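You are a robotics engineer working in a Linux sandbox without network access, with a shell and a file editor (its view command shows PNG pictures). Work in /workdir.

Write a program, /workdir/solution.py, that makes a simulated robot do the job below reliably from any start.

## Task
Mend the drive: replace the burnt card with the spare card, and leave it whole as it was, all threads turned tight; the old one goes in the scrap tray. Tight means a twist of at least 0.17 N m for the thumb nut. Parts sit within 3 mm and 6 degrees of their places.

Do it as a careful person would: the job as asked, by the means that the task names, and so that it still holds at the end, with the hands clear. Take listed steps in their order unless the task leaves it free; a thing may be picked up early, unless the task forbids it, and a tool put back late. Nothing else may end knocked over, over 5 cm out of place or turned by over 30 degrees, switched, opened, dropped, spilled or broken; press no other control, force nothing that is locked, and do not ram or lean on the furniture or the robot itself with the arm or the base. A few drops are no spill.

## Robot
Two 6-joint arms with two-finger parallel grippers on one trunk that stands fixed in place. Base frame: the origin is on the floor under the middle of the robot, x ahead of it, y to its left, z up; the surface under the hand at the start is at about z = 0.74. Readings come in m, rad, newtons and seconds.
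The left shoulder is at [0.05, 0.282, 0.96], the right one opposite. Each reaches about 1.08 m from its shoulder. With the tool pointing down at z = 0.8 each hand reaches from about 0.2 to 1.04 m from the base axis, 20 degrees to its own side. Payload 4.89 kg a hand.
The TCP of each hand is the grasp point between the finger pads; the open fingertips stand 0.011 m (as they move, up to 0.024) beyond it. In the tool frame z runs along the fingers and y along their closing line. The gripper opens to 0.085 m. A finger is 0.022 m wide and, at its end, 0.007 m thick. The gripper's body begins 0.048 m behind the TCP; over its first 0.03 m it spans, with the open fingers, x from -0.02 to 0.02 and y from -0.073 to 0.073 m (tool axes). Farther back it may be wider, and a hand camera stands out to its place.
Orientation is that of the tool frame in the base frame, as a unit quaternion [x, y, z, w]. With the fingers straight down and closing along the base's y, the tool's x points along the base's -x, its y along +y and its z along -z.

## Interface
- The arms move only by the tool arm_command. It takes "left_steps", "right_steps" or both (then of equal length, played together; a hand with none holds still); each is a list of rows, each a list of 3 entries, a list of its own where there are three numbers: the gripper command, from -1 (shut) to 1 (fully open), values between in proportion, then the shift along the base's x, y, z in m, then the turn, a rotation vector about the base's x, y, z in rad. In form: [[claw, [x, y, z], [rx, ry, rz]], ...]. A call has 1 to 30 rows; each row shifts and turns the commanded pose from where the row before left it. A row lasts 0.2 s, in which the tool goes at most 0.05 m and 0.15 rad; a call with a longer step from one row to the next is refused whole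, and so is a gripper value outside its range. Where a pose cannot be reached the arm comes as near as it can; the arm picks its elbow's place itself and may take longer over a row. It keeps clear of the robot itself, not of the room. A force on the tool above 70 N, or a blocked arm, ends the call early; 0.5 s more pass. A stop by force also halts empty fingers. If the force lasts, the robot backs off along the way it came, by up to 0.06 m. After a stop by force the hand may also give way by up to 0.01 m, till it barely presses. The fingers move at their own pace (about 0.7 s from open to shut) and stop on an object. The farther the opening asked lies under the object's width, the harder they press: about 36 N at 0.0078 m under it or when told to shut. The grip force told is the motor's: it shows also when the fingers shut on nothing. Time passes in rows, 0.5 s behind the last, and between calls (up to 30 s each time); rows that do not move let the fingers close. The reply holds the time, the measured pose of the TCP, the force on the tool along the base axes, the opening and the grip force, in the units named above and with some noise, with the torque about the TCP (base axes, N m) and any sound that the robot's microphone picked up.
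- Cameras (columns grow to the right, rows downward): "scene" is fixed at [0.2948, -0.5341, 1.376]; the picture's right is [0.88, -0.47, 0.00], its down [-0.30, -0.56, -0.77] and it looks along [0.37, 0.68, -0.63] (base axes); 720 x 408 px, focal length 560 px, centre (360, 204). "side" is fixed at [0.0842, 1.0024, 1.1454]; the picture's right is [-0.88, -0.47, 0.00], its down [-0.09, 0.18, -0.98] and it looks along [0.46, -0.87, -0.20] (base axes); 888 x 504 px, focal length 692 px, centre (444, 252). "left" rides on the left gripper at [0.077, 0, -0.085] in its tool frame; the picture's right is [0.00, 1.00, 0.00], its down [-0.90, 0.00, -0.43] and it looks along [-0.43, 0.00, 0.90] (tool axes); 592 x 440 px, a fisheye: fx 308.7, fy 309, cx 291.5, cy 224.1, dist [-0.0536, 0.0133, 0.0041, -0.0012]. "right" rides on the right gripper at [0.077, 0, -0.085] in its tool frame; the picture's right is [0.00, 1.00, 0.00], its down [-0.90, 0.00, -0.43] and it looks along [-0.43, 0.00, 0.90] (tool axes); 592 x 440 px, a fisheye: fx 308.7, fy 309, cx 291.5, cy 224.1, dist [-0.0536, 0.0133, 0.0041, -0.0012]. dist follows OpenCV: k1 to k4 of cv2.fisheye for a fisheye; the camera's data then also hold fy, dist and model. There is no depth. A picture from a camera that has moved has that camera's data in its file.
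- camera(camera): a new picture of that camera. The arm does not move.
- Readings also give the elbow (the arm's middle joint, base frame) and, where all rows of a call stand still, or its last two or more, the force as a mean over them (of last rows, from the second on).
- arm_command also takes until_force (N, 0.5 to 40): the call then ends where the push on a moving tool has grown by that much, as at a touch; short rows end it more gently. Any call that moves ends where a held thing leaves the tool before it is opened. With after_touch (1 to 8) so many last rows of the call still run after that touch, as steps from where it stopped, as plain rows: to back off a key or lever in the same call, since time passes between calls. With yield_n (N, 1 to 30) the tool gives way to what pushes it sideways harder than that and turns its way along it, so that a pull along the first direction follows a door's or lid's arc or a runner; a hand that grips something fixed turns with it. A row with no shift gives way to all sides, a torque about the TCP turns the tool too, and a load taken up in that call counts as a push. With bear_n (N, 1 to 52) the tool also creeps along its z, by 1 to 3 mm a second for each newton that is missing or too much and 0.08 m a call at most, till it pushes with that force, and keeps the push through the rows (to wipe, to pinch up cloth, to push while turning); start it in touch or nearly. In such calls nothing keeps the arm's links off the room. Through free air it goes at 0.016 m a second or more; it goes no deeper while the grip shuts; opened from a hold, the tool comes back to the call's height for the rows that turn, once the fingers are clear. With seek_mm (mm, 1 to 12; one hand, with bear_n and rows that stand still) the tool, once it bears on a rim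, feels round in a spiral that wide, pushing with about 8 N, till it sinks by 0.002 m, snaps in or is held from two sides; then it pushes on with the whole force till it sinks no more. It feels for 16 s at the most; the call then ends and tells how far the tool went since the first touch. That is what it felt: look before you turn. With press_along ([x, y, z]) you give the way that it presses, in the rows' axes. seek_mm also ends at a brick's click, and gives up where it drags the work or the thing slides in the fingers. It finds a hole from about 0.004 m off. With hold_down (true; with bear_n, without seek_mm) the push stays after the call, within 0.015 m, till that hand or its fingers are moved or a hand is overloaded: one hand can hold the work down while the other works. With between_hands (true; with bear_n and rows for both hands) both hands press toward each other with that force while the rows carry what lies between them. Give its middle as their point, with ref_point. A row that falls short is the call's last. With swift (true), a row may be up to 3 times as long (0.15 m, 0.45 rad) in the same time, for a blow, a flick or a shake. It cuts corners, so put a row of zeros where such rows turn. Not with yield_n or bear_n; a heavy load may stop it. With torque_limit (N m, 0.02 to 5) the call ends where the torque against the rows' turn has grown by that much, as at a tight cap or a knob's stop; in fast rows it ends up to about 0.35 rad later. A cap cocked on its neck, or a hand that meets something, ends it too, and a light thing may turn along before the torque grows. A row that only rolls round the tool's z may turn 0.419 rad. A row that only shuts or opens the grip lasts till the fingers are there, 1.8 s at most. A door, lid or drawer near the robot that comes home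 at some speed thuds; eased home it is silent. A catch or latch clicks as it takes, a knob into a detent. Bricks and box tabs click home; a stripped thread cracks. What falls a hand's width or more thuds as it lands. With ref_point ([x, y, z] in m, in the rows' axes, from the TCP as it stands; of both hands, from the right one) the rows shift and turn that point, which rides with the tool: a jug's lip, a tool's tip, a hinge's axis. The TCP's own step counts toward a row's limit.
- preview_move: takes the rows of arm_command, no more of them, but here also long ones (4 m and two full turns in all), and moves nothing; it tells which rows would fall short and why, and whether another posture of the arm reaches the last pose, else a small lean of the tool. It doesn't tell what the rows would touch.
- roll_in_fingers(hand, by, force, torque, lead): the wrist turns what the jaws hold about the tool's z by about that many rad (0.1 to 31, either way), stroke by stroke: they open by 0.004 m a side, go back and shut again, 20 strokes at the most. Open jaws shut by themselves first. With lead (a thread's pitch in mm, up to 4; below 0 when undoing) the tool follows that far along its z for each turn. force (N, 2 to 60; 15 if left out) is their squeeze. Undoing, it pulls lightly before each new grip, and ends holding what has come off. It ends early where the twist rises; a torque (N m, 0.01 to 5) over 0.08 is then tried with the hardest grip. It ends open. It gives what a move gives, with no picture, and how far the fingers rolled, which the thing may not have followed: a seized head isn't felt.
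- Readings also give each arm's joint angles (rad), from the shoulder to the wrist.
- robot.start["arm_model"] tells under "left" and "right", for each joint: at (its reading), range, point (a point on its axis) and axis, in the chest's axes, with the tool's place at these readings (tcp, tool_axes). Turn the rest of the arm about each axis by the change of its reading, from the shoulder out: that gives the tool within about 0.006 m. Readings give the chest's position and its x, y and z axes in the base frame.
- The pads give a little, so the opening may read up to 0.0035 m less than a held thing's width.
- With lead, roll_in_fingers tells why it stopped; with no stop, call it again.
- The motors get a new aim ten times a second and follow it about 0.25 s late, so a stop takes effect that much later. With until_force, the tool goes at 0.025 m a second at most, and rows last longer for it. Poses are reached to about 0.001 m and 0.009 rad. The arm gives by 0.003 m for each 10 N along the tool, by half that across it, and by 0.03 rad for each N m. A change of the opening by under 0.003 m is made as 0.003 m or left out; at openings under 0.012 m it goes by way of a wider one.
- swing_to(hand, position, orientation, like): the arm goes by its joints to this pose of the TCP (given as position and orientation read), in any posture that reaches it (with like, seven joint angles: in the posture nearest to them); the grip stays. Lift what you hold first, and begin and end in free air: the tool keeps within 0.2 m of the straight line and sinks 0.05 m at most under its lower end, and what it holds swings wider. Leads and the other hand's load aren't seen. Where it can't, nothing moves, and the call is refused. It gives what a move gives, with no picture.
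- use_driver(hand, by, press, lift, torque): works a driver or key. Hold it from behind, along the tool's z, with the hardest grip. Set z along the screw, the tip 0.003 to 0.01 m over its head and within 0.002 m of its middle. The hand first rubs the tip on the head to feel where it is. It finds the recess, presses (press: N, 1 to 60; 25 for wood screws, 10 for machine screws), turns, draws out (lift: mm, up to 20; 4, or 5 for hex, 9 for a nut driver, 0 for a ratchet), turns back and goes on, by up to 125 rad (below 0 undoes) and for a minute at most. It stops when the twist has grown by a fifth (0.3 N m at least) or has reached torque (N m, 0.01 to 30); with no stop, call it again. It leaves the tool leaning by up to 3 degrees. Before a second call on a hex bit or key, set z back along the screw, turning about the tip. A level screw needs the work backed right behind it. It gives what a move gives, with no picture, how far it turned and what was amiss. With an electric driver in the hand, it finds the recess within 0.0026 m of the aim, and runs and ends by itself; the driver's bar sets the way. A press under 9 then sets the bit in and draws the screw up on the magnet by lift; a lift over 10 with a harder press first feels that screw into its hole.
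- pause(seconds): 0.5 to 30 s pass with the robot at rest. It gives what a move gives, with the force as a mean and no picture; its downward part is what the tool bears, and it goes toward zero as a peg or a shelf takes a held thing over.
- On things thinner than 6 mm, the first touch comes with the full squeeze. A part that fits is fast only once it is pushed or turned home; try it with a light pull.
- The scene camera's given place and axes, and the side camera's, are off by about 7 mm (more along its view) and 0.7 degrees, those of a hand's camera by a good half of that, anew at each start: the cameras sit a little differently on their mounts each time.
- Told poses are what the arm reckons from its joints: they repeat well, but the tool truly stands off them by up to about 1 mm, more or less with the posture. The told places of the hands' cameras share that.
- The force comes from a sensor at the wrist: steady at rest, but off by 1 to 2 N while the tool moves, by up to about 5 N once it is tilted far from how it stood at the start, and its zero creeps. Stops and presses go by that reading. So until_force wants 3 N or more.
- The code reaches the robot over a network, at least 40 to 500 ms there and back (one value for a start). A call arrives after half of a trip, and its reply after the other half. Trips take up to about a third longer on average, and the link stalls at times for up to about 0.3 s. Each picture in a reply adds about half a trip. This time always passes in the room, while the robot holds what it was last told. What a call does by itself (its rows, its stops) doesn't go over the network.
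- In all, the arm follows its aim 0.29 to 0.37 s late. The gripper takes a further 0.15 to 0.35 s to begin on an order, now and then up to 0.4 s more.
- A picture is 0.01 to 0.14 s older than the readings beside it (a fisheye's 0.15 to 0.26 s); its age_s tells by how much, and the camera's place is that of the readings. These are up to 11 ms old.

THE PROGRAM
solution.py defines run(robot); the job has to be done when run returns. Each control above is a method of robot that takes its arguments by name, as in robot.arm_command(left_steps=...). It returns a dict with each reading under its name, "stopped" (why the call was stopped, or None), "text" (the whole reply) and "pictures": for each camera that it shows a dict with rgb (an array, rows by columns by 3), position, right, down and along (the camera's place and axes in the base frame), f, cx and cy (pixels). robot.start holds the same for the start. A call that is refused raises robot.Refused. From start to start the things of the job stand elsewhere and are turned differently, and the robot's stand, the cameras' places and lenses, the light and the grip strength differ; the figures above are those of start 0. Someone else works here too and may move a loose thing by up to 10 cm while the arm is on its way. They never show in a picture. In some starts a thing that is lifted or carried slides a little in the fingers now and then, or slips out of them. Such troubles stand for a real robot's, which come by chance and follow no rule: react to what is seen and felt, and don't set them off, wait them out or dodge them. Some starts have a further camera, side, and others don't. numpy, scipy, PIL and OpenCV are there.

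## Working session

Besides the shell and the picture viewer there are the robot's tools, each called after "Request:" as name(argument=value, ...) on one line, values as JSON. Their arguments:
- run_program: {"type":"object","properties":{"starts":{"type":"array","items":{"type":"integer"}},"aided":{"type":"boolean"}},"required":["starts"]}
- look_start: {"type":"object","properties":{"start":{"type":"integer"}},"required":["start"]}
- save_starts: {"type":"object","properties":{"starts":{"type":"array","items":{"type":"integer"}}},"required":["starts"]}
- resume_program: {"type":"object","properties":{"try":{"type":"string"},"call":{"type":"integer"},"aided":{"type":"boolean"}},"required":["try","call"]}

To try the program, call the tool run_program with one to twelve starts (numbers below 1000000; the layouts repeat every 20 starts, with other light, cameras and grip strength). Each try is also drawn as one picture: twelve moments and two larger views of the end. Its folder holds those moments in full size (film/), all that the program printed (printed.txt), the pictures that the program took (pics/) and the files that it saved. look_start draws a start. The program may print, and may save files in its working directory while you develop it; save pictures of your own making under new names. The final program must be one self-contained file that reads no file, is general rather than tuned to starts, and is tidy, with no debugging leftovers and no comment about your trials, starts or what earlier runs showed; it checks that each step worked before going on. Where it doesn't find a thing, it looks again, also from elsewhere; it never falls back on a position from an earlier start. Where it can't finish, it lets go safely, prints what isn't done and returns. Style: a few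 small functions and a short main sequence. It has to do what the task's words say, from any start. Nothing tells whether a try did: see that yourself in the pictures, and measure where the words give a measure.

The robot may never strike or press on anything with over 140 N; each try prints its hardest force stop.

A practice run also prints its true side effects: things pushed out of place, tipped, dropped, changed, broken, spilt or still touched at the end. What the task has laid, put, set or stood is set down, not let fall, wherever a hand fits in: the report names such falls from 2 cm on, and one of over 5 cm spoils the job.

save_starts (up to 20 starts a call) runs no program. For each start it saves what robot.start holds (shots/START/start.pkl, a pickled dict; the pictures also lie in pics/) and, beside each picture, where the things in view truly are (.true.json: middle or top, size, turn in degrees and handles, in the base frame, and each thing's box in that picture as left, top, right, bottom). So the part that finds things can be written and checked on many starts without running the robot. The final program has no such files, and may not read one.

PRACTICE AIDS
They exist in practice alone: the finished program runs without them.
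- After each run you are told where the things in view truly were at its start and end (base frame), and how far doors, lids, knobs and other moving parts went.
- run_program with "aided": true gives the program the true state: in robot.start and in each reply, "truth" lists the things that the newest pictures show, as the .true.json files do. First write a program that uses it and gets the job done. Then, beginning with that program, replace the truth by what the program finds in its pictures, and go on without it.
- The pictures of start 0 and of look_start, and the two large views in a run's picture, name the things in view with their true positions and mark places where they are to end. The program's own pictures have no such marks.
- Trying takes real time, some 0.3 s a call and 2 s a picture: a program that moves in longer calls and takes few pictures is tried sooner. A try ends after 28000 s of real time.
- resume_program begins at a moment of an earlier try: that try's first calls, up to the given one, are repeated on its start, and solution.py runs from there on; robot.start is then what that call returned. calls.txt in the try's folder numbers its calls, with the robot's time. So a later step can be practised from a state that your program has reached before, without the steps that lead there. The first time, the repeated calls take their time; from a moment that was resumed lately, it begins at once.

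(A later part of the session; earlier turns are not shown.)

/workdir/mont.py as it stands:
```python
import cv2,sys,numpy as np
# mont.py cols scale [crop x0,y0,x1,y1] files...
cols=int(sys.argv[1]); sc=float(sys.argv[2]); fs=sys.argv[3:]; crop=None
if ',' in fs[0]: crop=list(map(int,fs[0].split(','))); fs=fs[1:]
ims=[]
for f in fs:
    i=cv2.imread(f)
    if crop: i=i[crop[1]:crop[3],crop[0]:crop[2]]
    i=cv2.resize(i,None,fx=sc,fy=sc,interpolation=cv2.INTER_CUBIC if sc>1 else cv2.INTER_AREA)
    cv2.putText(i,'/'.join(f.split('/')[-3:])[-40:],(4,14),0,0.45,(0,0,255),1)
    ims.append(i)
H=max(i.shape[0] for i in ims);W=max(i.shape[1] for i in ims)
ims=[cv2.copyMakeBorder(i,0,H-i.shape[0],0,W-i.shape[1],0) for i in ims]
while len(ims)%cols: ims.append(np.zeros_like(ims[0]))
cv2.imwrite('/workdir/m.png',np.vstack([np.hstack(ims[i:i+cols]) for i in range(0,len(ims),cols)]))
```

```bash
cd /workdir && cat solution.py | tail -80; ls runs/010_start1 runs/006_start0 runs/007_start0 runs/002_start0 runs/003_start0 runs/004_start0
```

```text
    def mp(s): return np.array(s.last[s.h+'_position'])
    @property
    def mR(s): return Rot.from_quat(s.last[s.h+'_orientation'])
    @property
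    def F(s): return np.array(s.last.get(s.h+'_mean force',s.last[s.h+'_wrist_force']))
    def sync(s): s.p=s.mp; s.R=s.mR
    def rows(s, rows, **k):
        s.last=s.r.arm_command(**{s.h+'_steps':rows}, **k)
        p0=s.p
        for _,d,w in rows: s.p=s.p+d; s.R=Rot.from_rotvec(w)*s.R
        if s.last['stopped']:
            d=s.p-p0
            if d@d>0: s.p=p0+d*((s.mp-p0)@d)/(d@d)
        if 'bear_n' in k: s.sync()
        return s.last
    def go(s, p=None, R=None, claw=None, step=0.04, still=0, **k):
        if claw is not None: s.claw=claw
        d=np.zeros(3) if p is None else np.array(p)-s.p
        w=np.zeros(3) if R is None else (R*s.R.inv()).as_rotvec()
        n=max(1,int(np.ceil(max(np.linalg.norm(d)/step, np.linalg.norm(w)/0.14))))
        rows=[[s.claw,(d/n).tolist(),(w/n).tolist()]]*n+[[s.claw,Z,Z]]*still
        while rows:
            r=s.rows(rows[:30], **k); rows=rows[30:]
            if r['stopped']: print('STOP',r['stopped'][:90]); break
        return r
    def fine(s,p,R,n=3):
        s.go(p,R,still=1)
        for i in range(n):
            e=np.array(p)-s.mp; w=(R*s.mR.inv()).as_rotvec()
            if np.linalg.norm(e)<0.0003 and np.linalg.norm(w)<0.003: break
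            s.rows([[s.claw,(0.8*e).tolist(),(0.8*w).tolist()],[s.claw,Z,Z]])
        s.p=np.array(p); s.R=R
    def grip(s,g):
        s.claw=cl(g); return s.rows([[s.claw,Z,Z]])
    def look(s,name,cam=None):
        cam=cam or s.h
        s.rows([[s.claw,Z,Z]]); r=s.r.camera(camera=cam); pic=r['pictures'][cam]; s.last=dict(s.last,truth=r.get('truth')); r=s.last
        pic=dict(pic,tcp=s.mp,quat=s.mR.as_quat(),truth=r.get('truth'),gap=r[s.h+'_finger_gap'])
        pickle.dump(pic,open(name+'.pkl','wb'))
        cv2.imwrite(name+'.png',pic['rgb'][...,::-1])
        return pic
    def say(s,t=''):
        r=s.last;h=s.h
        print(t,'t',r['time'],'p',r[h+'_position'],'rv',np.round((s.mR*DOWN.inv()).as_rotvec(),3),'F',s.F,'T',r[h+'_wrist_torque'],'gap',r[h+'_finger_gap'],'gf',r[h+'_grasp_force'],{k:v for k,v in r.items() if not k.startswith(('left','right','chest','stopped')) and k not in('text','time','truth','pictures','stopped')} or '',(r['stopped'] or '')[:150])
    def tr(s,name):
        print('   ',name,[(t['centre'],t['yaw'],t['tilt'],t['foot_top_z']) for t in find(s.last,name)])
def find(r,name):
    return [t for t in r['truth'] if t['name']==name and 'centre' in t]
def inhand(a,name,t):
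    o=find(a.last,name)
    if o: print('   ',t,name,np.round(a.mR.inv().apply(np.array(o[0]['centre'])-a.mp)*1000,1),o[0]['yaw'],o[0]['tilt'],o[0]['foot_top_z'],'gap',a.last['right_finger_gap'],a.last['right_grasp_force'],a.last.get('heard',''),'t',a.last['time'])
    else: print('   ',t,'unseen')
def run(robot):
    a=Arm(robot,'right'); b=Arm(robot,'left')
    c=np.array(find(robot.start,'fan cover')[0]['centre'])*[1,1,0]
    b.go([0.55,0.25,1.03],ori()); b.look('surveyL'); b.go([0.45,0.45,1.05])
    a.go([0.55,-0.15,1.03],ori()); a.look('surveyR')
    a.go(c+[0.02,0,0.92],claw=cl(0.06)); a.look('cal0')
    a.go(c+[0,-0.11,0.87],ori(90)); a.look('cal1')
    a.go(c+[0,-0.11,0.86],ori(0)); a.look('cal2')
    a.go(c+[0,-0.11,0.87],ori(-90)); a.look('cal3')
    a.go(c+[0,0,0.87],ori(0)); a.look('cal4')
    a.go(c+[0,0.11,0.86],ori(0)); a.look('cal5')
    a.go(c+[0,0.11,0.9]);
    s=find(robot.start,'spare card')[0]
    a.go(np.array(s['centre'])*[1,1,0]+[0,0,0.9],claw=cl(0.036)); a.look('h0')
    for k in range(2):
        for i in range(3):
            s=find(a.last,'spare card')[0]; p=np.array(s['centre'])*[1,1,0]; R=ori(s['yaw']+180)
            if s['tilt']>10: print('lying'); return
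            a.go(p+[0,0,0.87],R); a.go(p+[0,0,0.83]); a.look(f'h1_{k}')
            s2=find(a.last,'spare card')[0]
            if np.linalg.norm(np.array(s2['centre'])-s['centre'])<0.002: break
            print('moved',s,s2); a.go(p+[0,0,0.9])
        a.go(p+[0,0,0.7895]); a.grip(0); a.look(f'h2_{k}'); inhand(a,'spare card','gripped')
        a.go(p+[0,0,0.90]); a.look(f'h3_{k}'); inhand(a,'spare card','lifted')
        a.go(c+[-0.005,-0.069,0.90],ori(90)); a.look(f'h4_{k}'); inhand(a,'spare card','over')
        a.go(p+[0,0,0.90],R); a.go(p+[0,0,0.815]); a.look(f'h5_{k}'); inhand(a,'spare card','back')
        if a.last['right_finger_gap']<0.005: print('lost'); a.go(p+[0,0,0.95],claw=1); a.look('lost'); return
        a.go(p+[0,0,0.785],step=0.003,until_force=4); a.say('down'); a.grip(0.036); a.go(p+[0,0,0.9]); a.look(f'h6_{k}')
runs/002_start0:
calls.txt
film
film.png
pics
printed.txt
solution.py
v_end.pkl
v_end.png
v_fan.pkl
v_fan.png
v_fan2.pkl
v_fan2.png
v_front.pkl
v_front.png
v_nut.pkl
v_nut.png
v_nut2.pkl
v_nut2.png
v_spare.pkl
v_spare.png
v_spare2.pkl
v_spare2.png
v_spare3.pkl
v_spare3.png
v_top.pkl
v_top.png

runs/003_start0:
calls.txt
film
film.png
n0.pkl
n0.png
n1.pkl
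n1.png
n2.pkl
n2.png
n3.pkl
n3.png
n4.pkl
n4.png
pics
printed.txt
solution.py
touch0.0.pkl
touch0.0.png
touch0.024.pkl
touch0.024.png

runs/004_start0:
a0.pkl
a0.png
a1.pkl
a1.png
a2.pkl
a2.png
a3.pkl
a3.png
calls.txt
film
film.png
pics
printed.txt
solution.py

runs/006_start0:
c0.pkl
c0.png
c1.pkl
c1.png
c2.pkl
c2.png
c3.pkl
c3.png
c4.pkl
c4.png
c5.pkl
c5.png
c6.pkl
c6.png
c7.pkl
c7.png
calls.txt
d0.pkl
d0.png
d1.pkl
d1.png
d2.pkl
d2.png
d3.pkl
d3.png
d4.pkl
d4.png
d5.pkl
d5.png
d6.pkl
d6.png
d7.pkl
d7.png
d8.pkl
d8.png
e0.pkl
e0.png
e1.pkl
e1.png
film
film.png
pics
printed.txt
s0.pkl
s0.png
s1.pkl
s1.png
s2.pkl
s2.png
s3.pkl
s3.png
s4.pkl
s4.png
solution.py

runs/007_start0:
calls.txt
film
film.png
i0.pkl
i0.png
i1.pkl
i1.png
k0.pkl
k0.png
k1.pkl
k1.png
k2.pkl
k2.png
m0.pkl
m0.png
m1.pkl
m1.png
pics
printed.txt
solution.py

runs/010_start1:
cal0.pkl
cal0.png
cal1.pkl
cal1.png
cal2.pkl
cal2.png
cal3.pkl
cal3.png
cal4.pkl
cal4.png
cal5.pkl
cal5.png
calls.txt
film
film.png
h0.pkl
h0.png
h1_0.pkl
h1_0.png
h1_1.pkl
h1_1.png
h2_0.pkl
h2_0.png
h2_1.pkl
h2_1.png
h3_0.pkl
h3_0.png
h3_1.pkl
h3_1.png
h4_0.pkl
h4_0.png
h4_1.pkl
h4_1.png
h5_0.pkl
h5_0.png
h5_1.pkl
h5_1.png
h6_0.pkl
h6_0.png
h6_1.pkl
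h6_1.png
pics
printed.txt
solution.py
surveyL.pkl
surveyL.png
surveyR.pkl
surveyR.png
```

```bash
cd /workdir && R=runs/010_start1 && python3 mont.py 3 1 $R/surveyL.png $R/surveyR.png $R/cal0.png $R/cal1.png $R/cal2.png $R/cal3.png $R/cal4.png $R/cal5.png $R/h0.png
```

```text
(no output)
```

View /workdir/m.png

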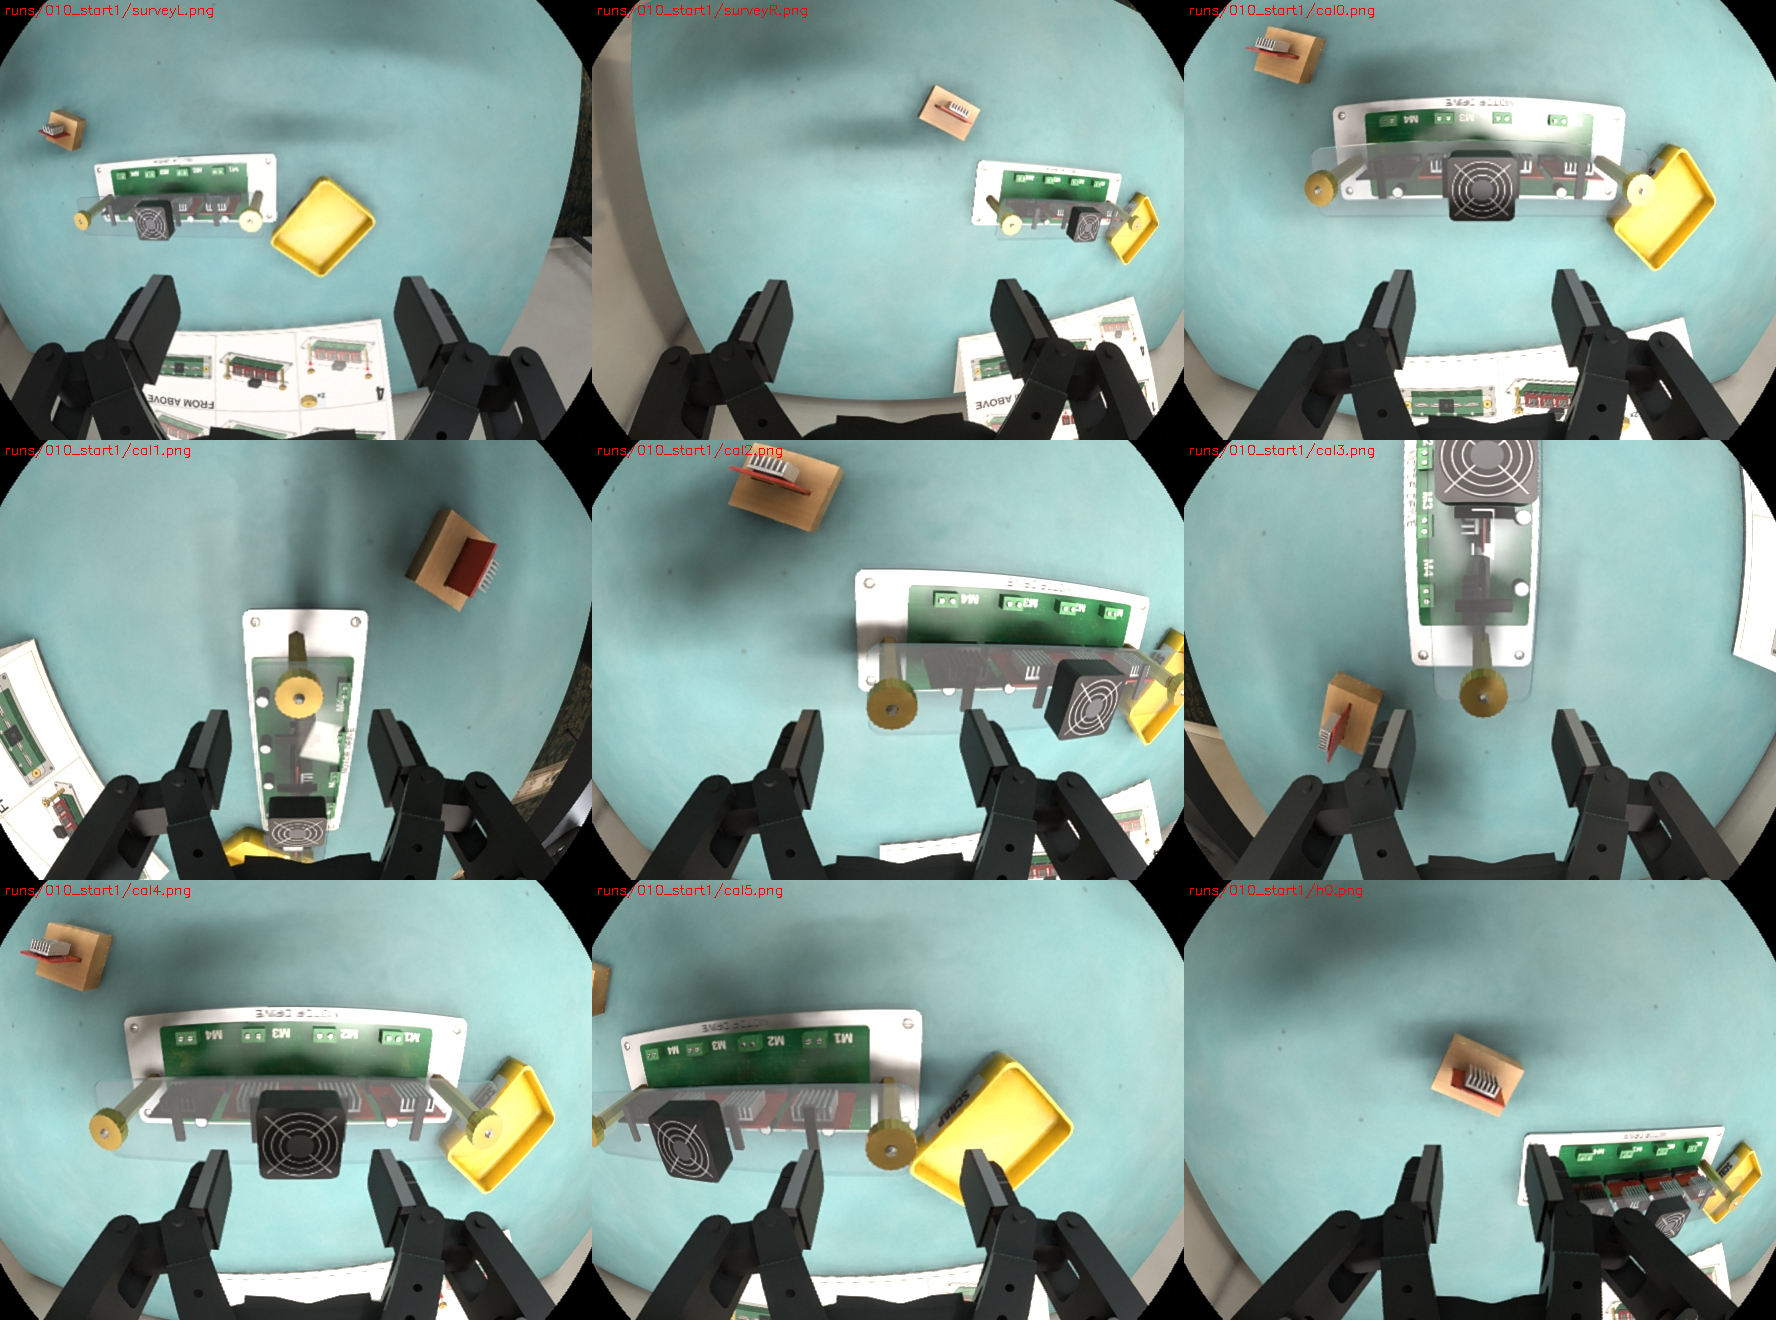

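```bash
cd /workdir && R=runs/006_start0 && python3 mont.py 3 1 $R/c0.png $R/c2.png $R/c4.png $R/c6.png $R/d0.png $R/d2.png $R/d4.png $R/d6.png $R/e0.png $R/s1.png runs/007_start0/k1.png runs/007_start0/m0.png; cp m.png m1.png; python3 mont.py 2 1.3 shots/9/pics/000_scene.png shots/5/pics/000_scene.png shots/15/pics/000_scene.png shots/17/pics/000_scene.png; cp m.png m2.png
```

```text
(no output)
```

View /workdir/m1.png

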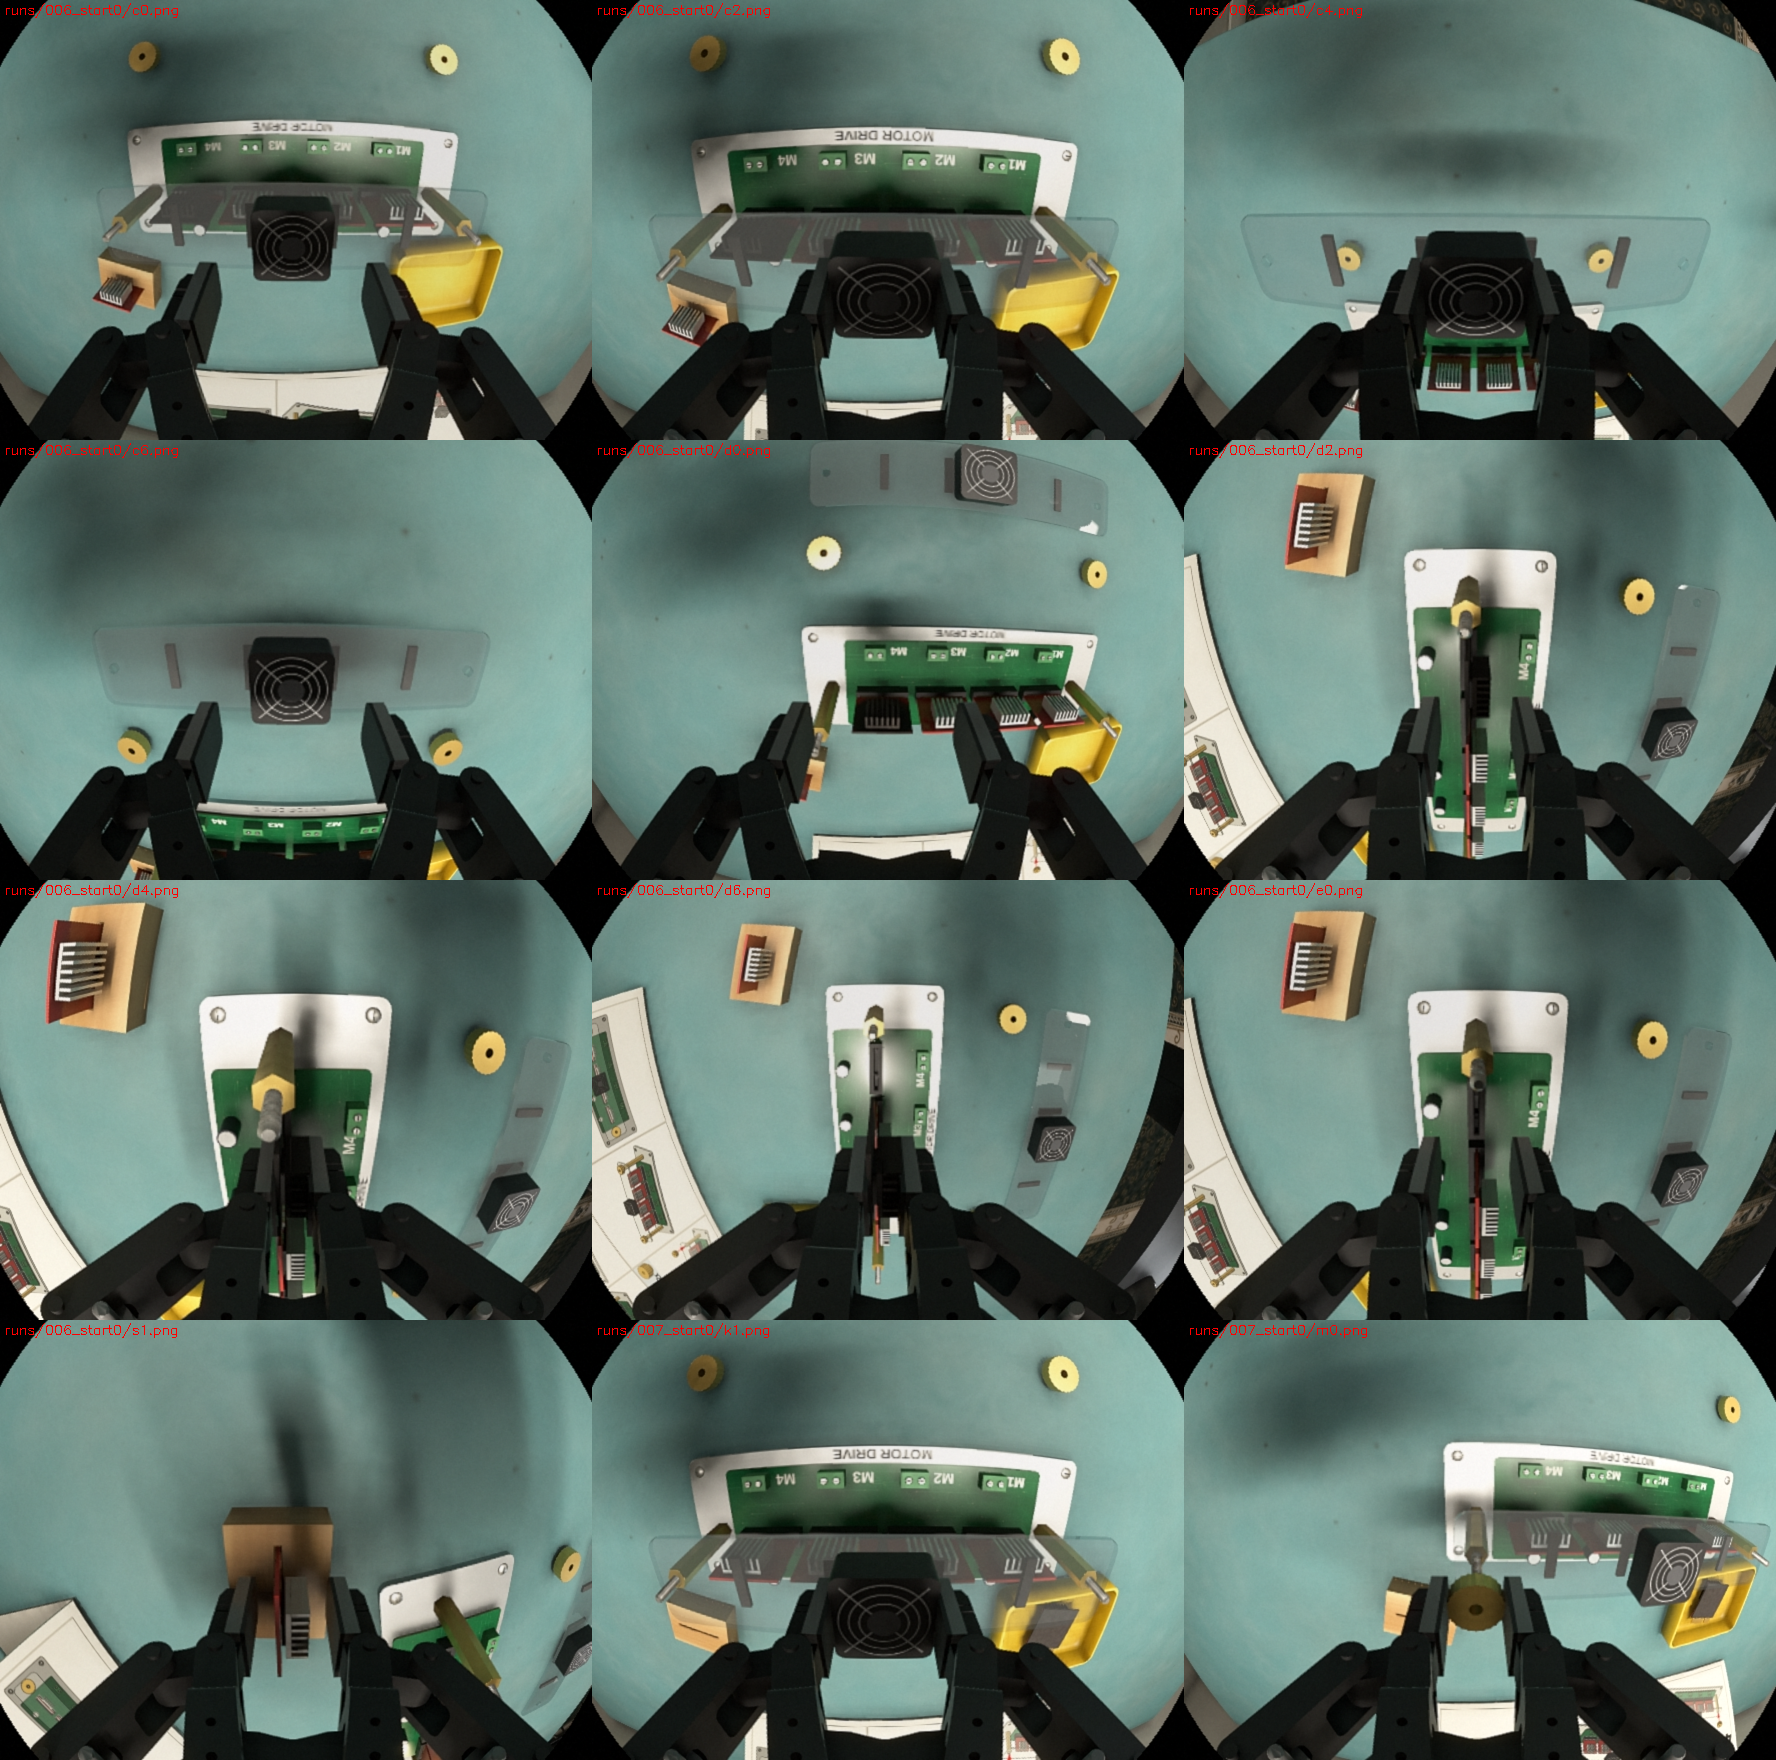

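View /workdir/m2.png

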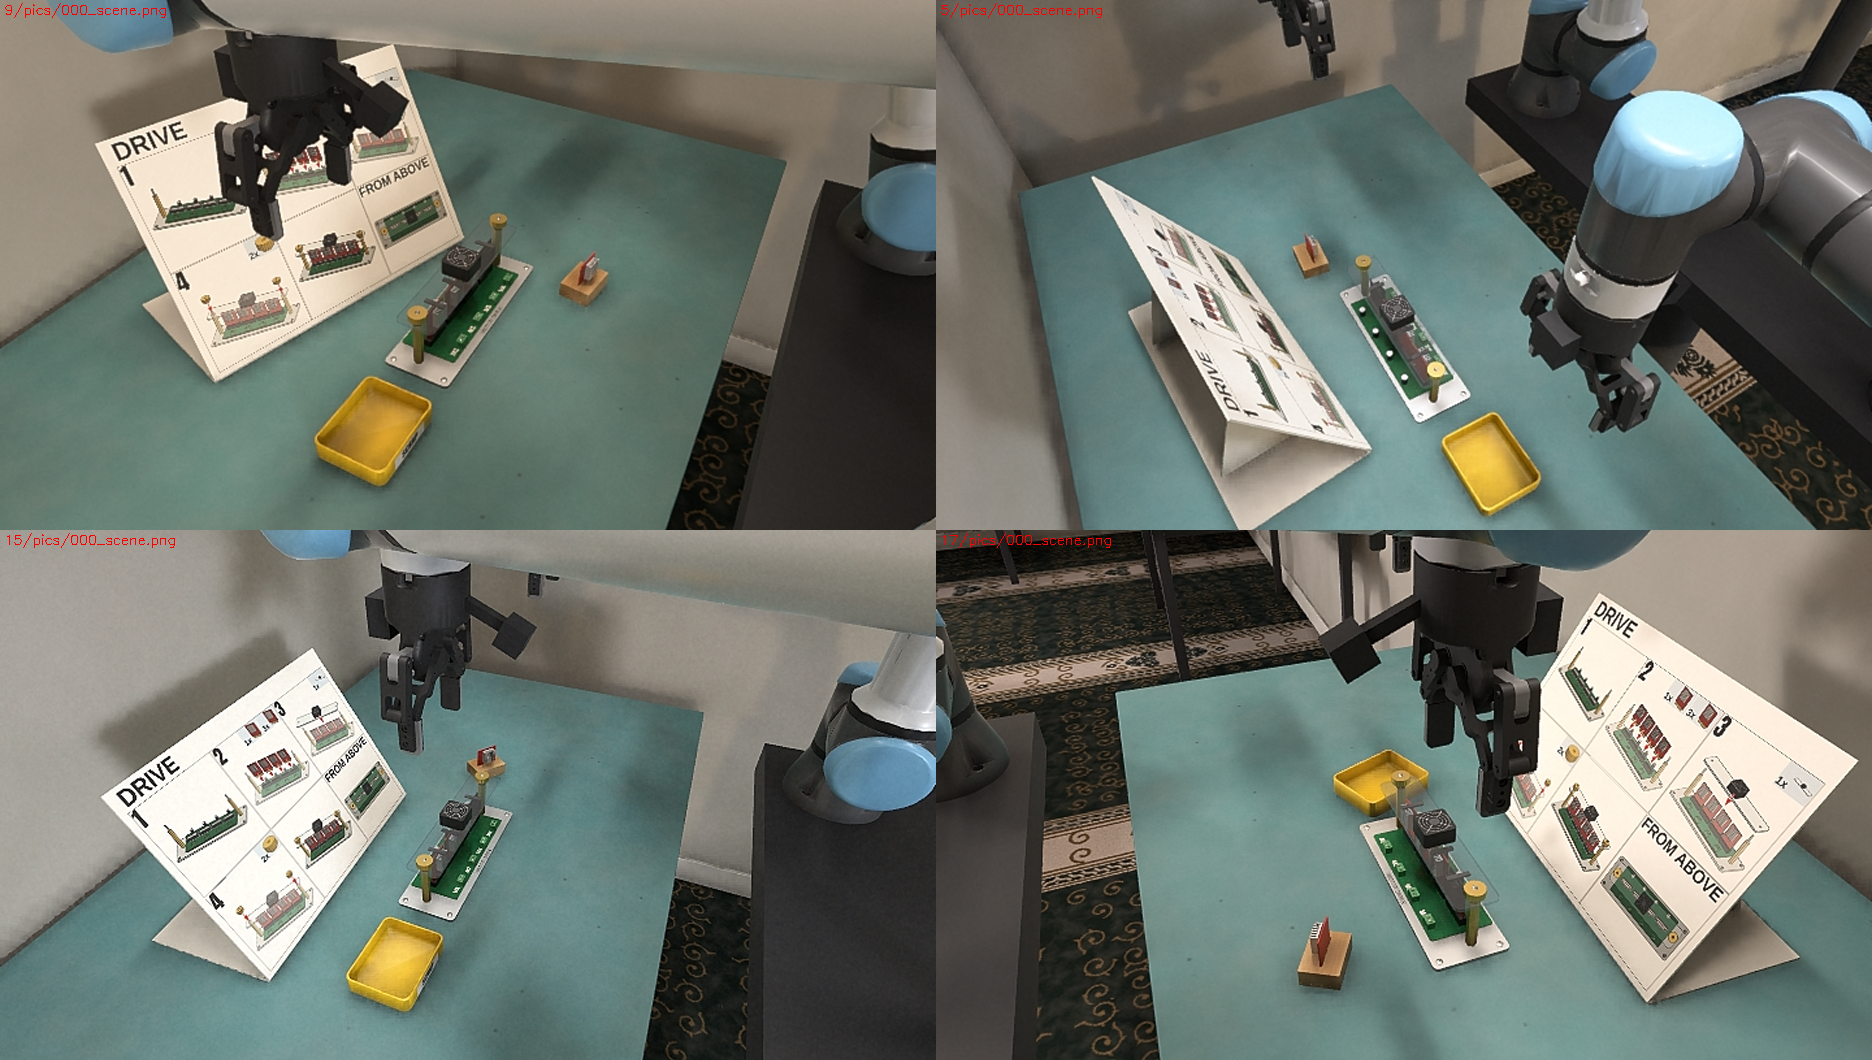

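```bash
cd /workdir && cat > vis0.py <<'EOF'
import numpy as np, cv2, pickle
from scipy.spatial.transform import Rotation as Rot
from scipy.optimize import least_squares
from scipy import ndimage
np.set_printoptions(suppress=True,precision=4,linewidth=160)
def load(f): return pickle.load(open(f,'rb'))
def T(p=(0,0,0),R=None):
    m=np.eye(4); m[:3,3]=p
    if R is not None: m[:3,:3]=R
    return m
def twist(v): return T(v[:3],Rot.from_rotvec(v[3:]).as_matrix())
def place(x,y,z=0,yaw=0): return twist([x,y,z,0,0,yaw])
def ap(m,P): return P@m[:3,:3].T+m[:3,3]
inv=np.linalg.inv
def told_cam(p): return T(p['position'],np.array([p['right'],p['down'],p['along']]).T)
def tool(p): return T(p['tcp'],Rot.from_quat(p['quat']).as_matrix())
def proj(p,cam,P):
    q=(P-cam[:3,3])@cam[:3,:3]
    r=np.hypot(q[...,0],q[...,1])+1e-12; t=np.arctan2(r,q[...,2]); k=p['dist']; t2=t*t
    d=t*(1+t2*(k[0]+t2*(k[1]+t2*(k[2]+t2*k[3]))))/r
    return np.stack([p['cx']+p['f']*d*q[...,0],p['cy']+p['fy']*d*q[...,1]],-1)
def sample(img,uv): return cv2.remap(img,uv[...,0].astype('f4'),uv[...,1].astype('f4'),cv2.INTER_CUBIC)
def top(p,cam,frame,hx,hy,res):
    X,Y=np.meshgrid(np.arange(-hx,hx+1e-9,res),np.arange(-hy,hy+1e-9,res),indexing='ij')
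    return sample(p['rgb'],proj(p,cam,ap(frame,np.stack([X,Y,0*X],-1))))
def grid(img,hx,hy,res,step=0.01):
    img=img.copy()
    for x in np.arange(-np.floor(hx/step+1e-6)*step,hx,step):
        i=int(round((x+hx)/res)); img[i,::4]=(255,0,255); cv2.putText(img,'%d'%round(x*1000),(0,i),0,0.35,(255,0,0),1)
    for y in np.arange(-np.floor(hy/step+1e-6)*step,hy,step):
        j=int(round((y+hy)/res)); img[::4,j]=(255,0,255); cv2.putText(img,'%d'%round(y*1000),(j,10),0,0.35,(255,0,0),1)
    return img
def save(img,f='m.png'): cv2.imwrite(f,img[...,::-1])
def tru(p,name): return [t for t in p['truth'] if t['name']==name and 'centre' in t]
EOF
cat > t1.py <<'EOF'
from vis0 import *
p=load('runs/010_start1/cal0.pkl')
for t in p['truth']: print(t)
print({k:v for k,v in p.items() if k not in('rgb','truth')})
c=tru(p,'fan cover')[0]['centre']
ims=[grid(top(p,told_cam(p),place(c[0],c[1],z),0.07,0.14,0.0002),0.07,0.14,0.0002) for z in (0.744,0.833)]
save(np.vstack(ims))
EOF
python3 t1.py
```

```text
{'name': 'fan cover', 'centre': [0.609, 0.1, 0.82], 'size': [0.244, 0.052, 0.027], 'yaw': -90.0, 'tilt': 0, 'foot_top_z': [0.806, 0.833]}
{'name': 'red card', 'centre': [0.604, 0.169, 0.78], 'size': [0.04, 0.012, 0.052], 'yaw': -90.0, 'tilt': 0, 'foot_top_z': [0.755, 0.806]}
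{'name': 'red card', 'centre': [0.604, 0.123, 0.78], 'size': [0.04, 0.012, 0.052], 'yaw': -90.0, 'tilt': 0, 'foot_top_z': [0.755, 0.806]}
{'name': 'red card', 'centre': [0.604, 0.077, 0.78], 'size': [0.04, 0.012, 0.052], 'yaw': -90.0, 'tilt': 0, 'foot_top_z': [0.755, 0.806]}
{'name': 'spare card', 'centre': [0.492, -0.074, 0.77], 'size': [0.04, 0.012, 0.052], 'yaw': -115.0, 'tilt': 1, 'foot_top_z': [0.744, 0.795]}
{'name': 'thumb nut', 'centre': [0.609, 0.21, 0.82], 'size': [0.024, 0.024, 0.013], 'yaw': -90.0, 'tilt': 0, 'foot_top_z': [0.813, 0.826]}
{'name': 'thumb nut', 'centre': [0.609, -0.01, 0.82], 'size': [0.024, 0.024, 0.013], 'yaw': -90.0, 'tilt': 0, 'foot_top_z': [0.813, 0.826]}
{'name': 'burnt card', 'centre': [0.604, 0.031, 0.78], 'size': [0.04, 0.012, 0.052], 'yaw': -90.0, 'tilt': 0, 'foot_top_z': [0.755, 0.806]}
{'name': 'scrap tray', 'top': [0.651, 0.291, 0.744], 'size': [0.104, 0.084], 'yaw': -38.0}
{'name': 'scrap tray', 'centre': [0.651, 0.291, 0.754], 'size': [0.11, 0.09, 0.028], 'yaw': -38.0, 'tilt': 0, 'foot_top_z': [0.74, 0.768]}
{'name': 'card holder', 'centre': [0.497, -0.076, 0.751], 'size': [0.06, 0.044, 0.022], 'yaw': -115.0, 'tilt': 0, 'foot_top_z': [0.74, 0.762]}
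{'name': 'leaflet', 'centre': [0.942, 0.201, 0.873], 'size': [0.42, 0.193, 0.265], 'yaw': -84.0, 'tilt': 0, 'foot_top_z': [0.74, 1.005]}
{'position': array([0.551 , 0.0992, 1.0032]), 'right': array([ 0.0019,  1.    , -0.0004]), 'down': array([ 0.9018, -0.0016,  0.4321]), 'along': array([ 0.4321, -0.0012, -0.9018]), 'f': 308.7, 'cx': 291.5, 'cy': 224.1, 'fy': 309.0, 'dist': array([-0.0536,  0.0133,  0.0041, -0.0012]), 'model': 'fisheye', 'age_s': 0.184, 'tcp': array([0.6293, 0.0997, 0.9192]), 'quat': array([0., 1., 0., 0.]), 'gap': 0.0604}
```

View /workdir/m.png

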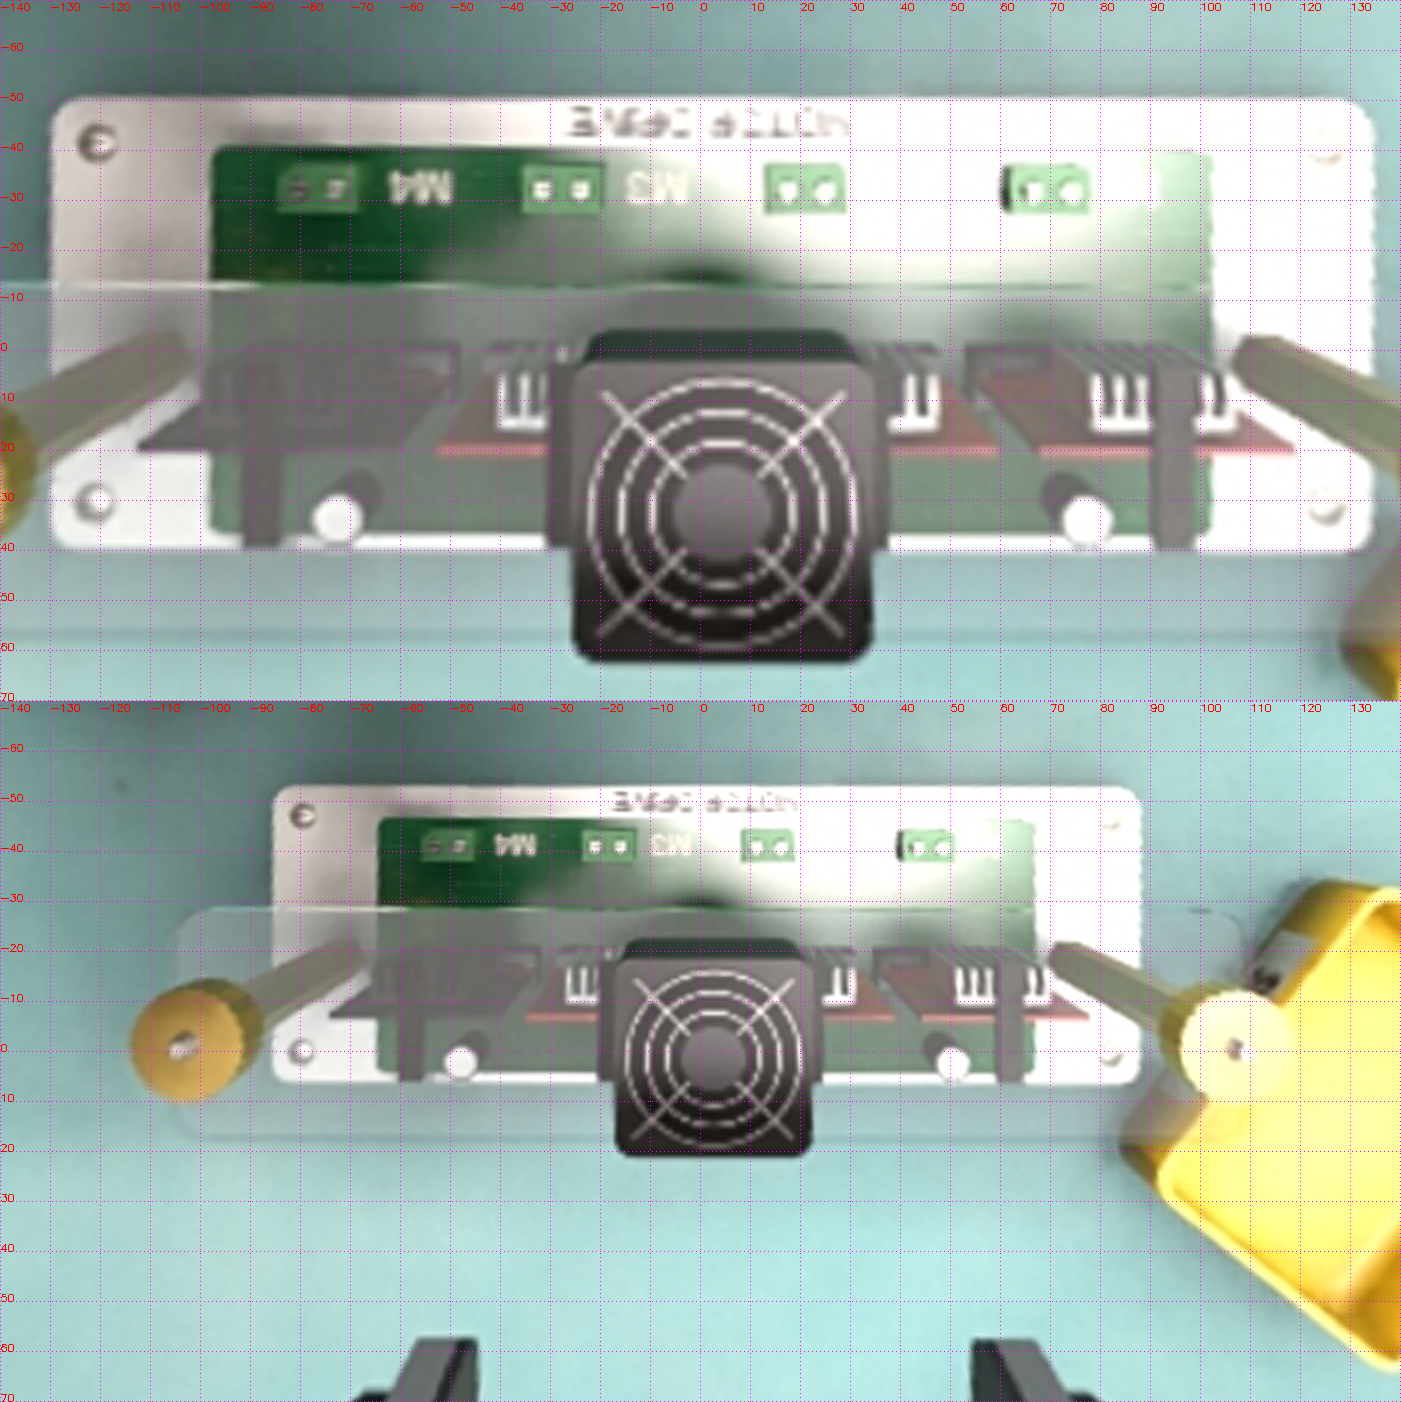

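```bash
cd /workdir && cat >> vis0.py <<'EOF'
# edge models: rows of [x,y,z, tx,ty,tz, kind]
def seg(a,b,kind,step=0.003):
    a,b=np.array(a,float),np.array(b,float); L=np.linalg.norm(b-a); n=max(2,int(L/step))
    s=(np.arange(n)[:,None]+.5)/n
    return np.c_[a+s*(b-a),np.tile((b-a)/L,(n,1)),np.full(n,kind)]
def rect(x0,x1,y0,y1,z,kind,r=0.005,step=0.003):
    return np.r_[seg((x0+r,y0,z),(x1-r,y0,z),kind,step),seg((x1,y0+r,z),(x1,y1-r,z),kind,step),seg((x1-r,y1,z),(x0+r,y1,z),kind,step),seg((x0,y1-r,z),(x0,y0+r,z),kind,step)]
def ring(x,y,z,r,kind,n=32):
    a=(np.arange(n)+.5)*2*np.pi/n; c,s=np.cos(a),np.sin(a)
    return np.c_[x+r*c,y+r*s,z+0*a,-s,c,0*a,kind+0*a]
STEP,LINE=0,1
def measure(p,cam,M,pose,reach):
    P=ap(pose,M[:,:3]); uv=proj(p,cam,P); t=proj(p,cam,P+1e-4*M[:,3:6]@pose[:3,:3].T)-uv
    t/=np.linalg.norm(t,axis=1)[:,None]+1e-12; n=np.c_[-t[:,1],t[:,0]]
    s=np.arange(-reach-2,reach+2.01,0.25)
    if 'f32' not in p: p['f32']=p['rgb'].astype('f4')
    prof=sum(sample(p['f32'],(uv+k*t)[:,None]+s[:,None]*n[:,None]) for k in(-1,0,1))/3
    d=np.linalg.norm(ndimage.gaussian_filter1d(prof,2.5,axis=1,order=1),axis=2)*4
    r=-ndimage.gaussian_filter1d(prof.mean(2),3.5,axis=1,order=2)*16
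    resp=np.where(M[:,6:7]==LINE,r,d)
    peak=(resp>=np.roll(resp,1,1))&(resp>np.roll(resp,-1,1))&(abs(s)<=reach)
    sc=np.where(peak,np.minimum(resp,25)*np.exp(-0.5*(s/reach*1.3)**2),0); i=sc.argmax(1).clip(1,len(s)-2); k=np.arange(len(M))
    a,b,c=resp[k,i-1],resp[k,i],resp[k,i+1]
    off=s[i]+0.25*np.clip(0.5*(a-c)/(a-2*b+c-1e-9),-1,1)
    ok=(sc[k,i]>0)&(b>4)&(uv[:,0]>5)&(uv[:,0]<587)&(uv[:,1]>5)&(uv[:,1]<435)
    return uv+off[:,None]*n,n,ok,b
EOF
cat > t2.py <<'EOF'
from vis0 import *
import sys
NOM=T([0.077,0,-0.085],np.array([[0,1,0],[-0.9018,0,-0.4321],[-0.4321,0,0.9018]]).T)
def model(d):
    return [rect(d[0],d[1],-d[2],d[2],d[3],STEP,0.008),rect(d[4],d[5],-d[6],d[6],d[7],STEP),ring(0,0,d[8],d[9],LINE),ring(0,0,d[8],d[10],LINE),ring(0,0,d[8],d[11],LINE),
      ring(0,0.11,d[12],d[13],STEP),ring(0,-0.11,d[12],d[13],STEP)]
D=np.array([-0.052,0.038,0.132,0.004,-0.042,0.035,0.1,0.007,0.093,0.0175,0.0133,0.009,0.086,0.012])
def fit(ps,c,mode,D,show=None):
    M=np.concatenate(model(D))
    base=[(tool(p)@NOM if mode=='a' else told_cam(p)) for p in ps]
    x=np.zeros(10)
    cams=lambda x:[b@twist(x[:6]) for b in base]
    pose=lambda x:place(c[0]+x[6],c[1]+x[7],0.74+x[8],x[9])
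    for reach in (14,10,7,4,2.5,1.5):
        ms=[measure(p,cm,M,pose(x),reach) for p,cm in zip(ps,cams(x))]
        def res(x):
            P=ap(pose(x),M[:,:3])
            return np.concatenate([((proj(p,cm,P[ok])-q[ok])*n[ok]).sum(1) for p,cm,(q,n,ok,b) in zip(ps,cams(x),ms)]+[[x[8]*1e4]])
        r=least_squares(res,x,loss='cauchy',f_scale=max(0.4,reach/5),x_scale=1e-3); x=r.x
    if show:
        ims=[]
        for p,cm in zip(ps,cams(x)):
            im=cv2.resize(p['rgb'],None,fx=2,fy=2,interpolation=cv2.INTER_CUBIC)
            for u in proj(p,cm,ap(pose(x),M[:,:3])): cv2.circle(im,tuple(np.round((u*2+.5)*16).astype(int)),12,(255,0,0),-1,shift=4)
            ims.append(im)
        save(np.vstack([np.hstack(ims[0:2]),np.hstack(ims[2:4])]))
    return x,r.fun,cams(x),pose(x)
if __name__=='__main__':
  for s in (1,2,3,5,7,9,12,13,15,16,17,19):
    ps=[load(f'runs/010_start{s}/cal{i}.pkl') for i in range(6)]
    c=tru(ps[0],'fan cover')[0]['centre']
    for mode in 'ab':
        x,f,_,_=fit(ps,c,mode,D,show=(s==1))
        print(s,mode,np.round(x*1000,1),len(f),np.round(np.median(abs(f)),3),(abs(f)<0.5).sum())
EOF
time python3 t2.py
```

```text
1 a [-4.1 -2.  -0.5  3.9  3.2 -1.4  0.1 -0.1  0.   0.7] 2605 0.367 1626
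1 b [-3.9 -1.7 -1.3  1.8  3.7 -2.  -1.1 -0.7  0.   0.6] 2598 0.351 1672
2 a [ 1.5  1.5 10.  -6.5  5.1  3.6 -0.4  0.   0.   0.1] 2463 0.396 1423
2 b [ 1.4  1.6  9.2 -8.5  5.8  3.6  1.1 -0.5  0.   0.3] 2452 0.377 1527
3 a [ 3.5  0.9  3.3 -1.4 -1.9 -0.1  0.1 -0.3  0.   0.7] 2628 0.408 1526
3 b [ 3.7  1.1  2.7 -3.4 -4.   1.4  1.   1.  -0.  -0.6] 2626 0.384 1568
5 a [ 5.5  0.4 -6.2  0.9  1.1 -5.7  0.3  0.   0.   0.1] 2697 0.367 1676
5 b [ 5.6  0.3 -7.  -2.1  0.9 -6.   1.2 -0.4  0.   0.4] 2692 0.352 1739
7 a [ 0.  -1.6  2.5 -7.  -6.2 -7.3 -1.1  0.5 -0.   0.2] 2579 0.331 1668
7 b [ 0.1 -1.1  1.8 -8.8 -5.9 -6.9 -1.3  1.6  0.  -0.5] 2573 0.332 1645
9 a [-1.8 -2.1 -5.8 -1.   6.6  2.  -0.2  0.  -0.  -0.8] 2613 0.352 1673
9 b [-1.6 -1.8 -6.5 -2.4  6.4  0.3 -1.5 -0.2 -0.  -0.2] 2609 0.325 1699
12 a [-1.5 -1.7  1.2  3.6 -0.9 -2.7 -0.2  0.1  0.   1.3] 2555 0.313 1672
12 b [-1.4 -1.2  0.7  2.8 -1.9 -2.6 -0.7 -0.5  0.   1.6] 2556 0.29 1725
13 a [ 2.7  2.   3.7  5.  -8.4 -0.2  0.4 -0.   0.   0.5] 2575 0.37 1603
13 b [ 2.6  2.5  2.9  3.5 -7.8 -0.7  2.   0.6  0.   0.1] 2572 0.34 1652
15 a [  1.6   1.6   4.3   1.9 -14.1   1.    0.1   0.    0.    1. ] 2512 0.383 1553
15 b [  1.8   1.6   3.5   0.5 -15.8   1.8  -0.3  -1.1   0.   -0.3] 2533 0.36 1615
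16 a [-0.8  0.7  4.4 -3.1  2.6  2.8 -0.5  0.3  0.   0.2] 2620 0.345 1726
16 b [-0.6  0.9  3.5 -5.5  2.6  1.3 -1.6 -0.1 -0.   0.7] 2617 0.357 1681
17 a [-1.2 -5.3 10.9  0.6 -2.4 -3.3  0.3 -0.6  0.  -0.4] 2544 0.353 1632
17 b [-0.7 -5.4 10.4 -2.  -4.2 -3.7  0.6 -1.1 -0.  -1.7] 2534 0.328 1647
19 a [ 3.3 -0.5 -0.3  5.2  0.2 -7.4  0.6 -0.6  0.   0.9] 2608 0.444 1432
19 b [ 3.4 -0.3 -1.   2.7 -0.4 -5.2  1.9  0.  -0.  -0.6] 2596 0.399 1546
real	0m21.442s
user	0m36.412s
sys	0m0.136s
```

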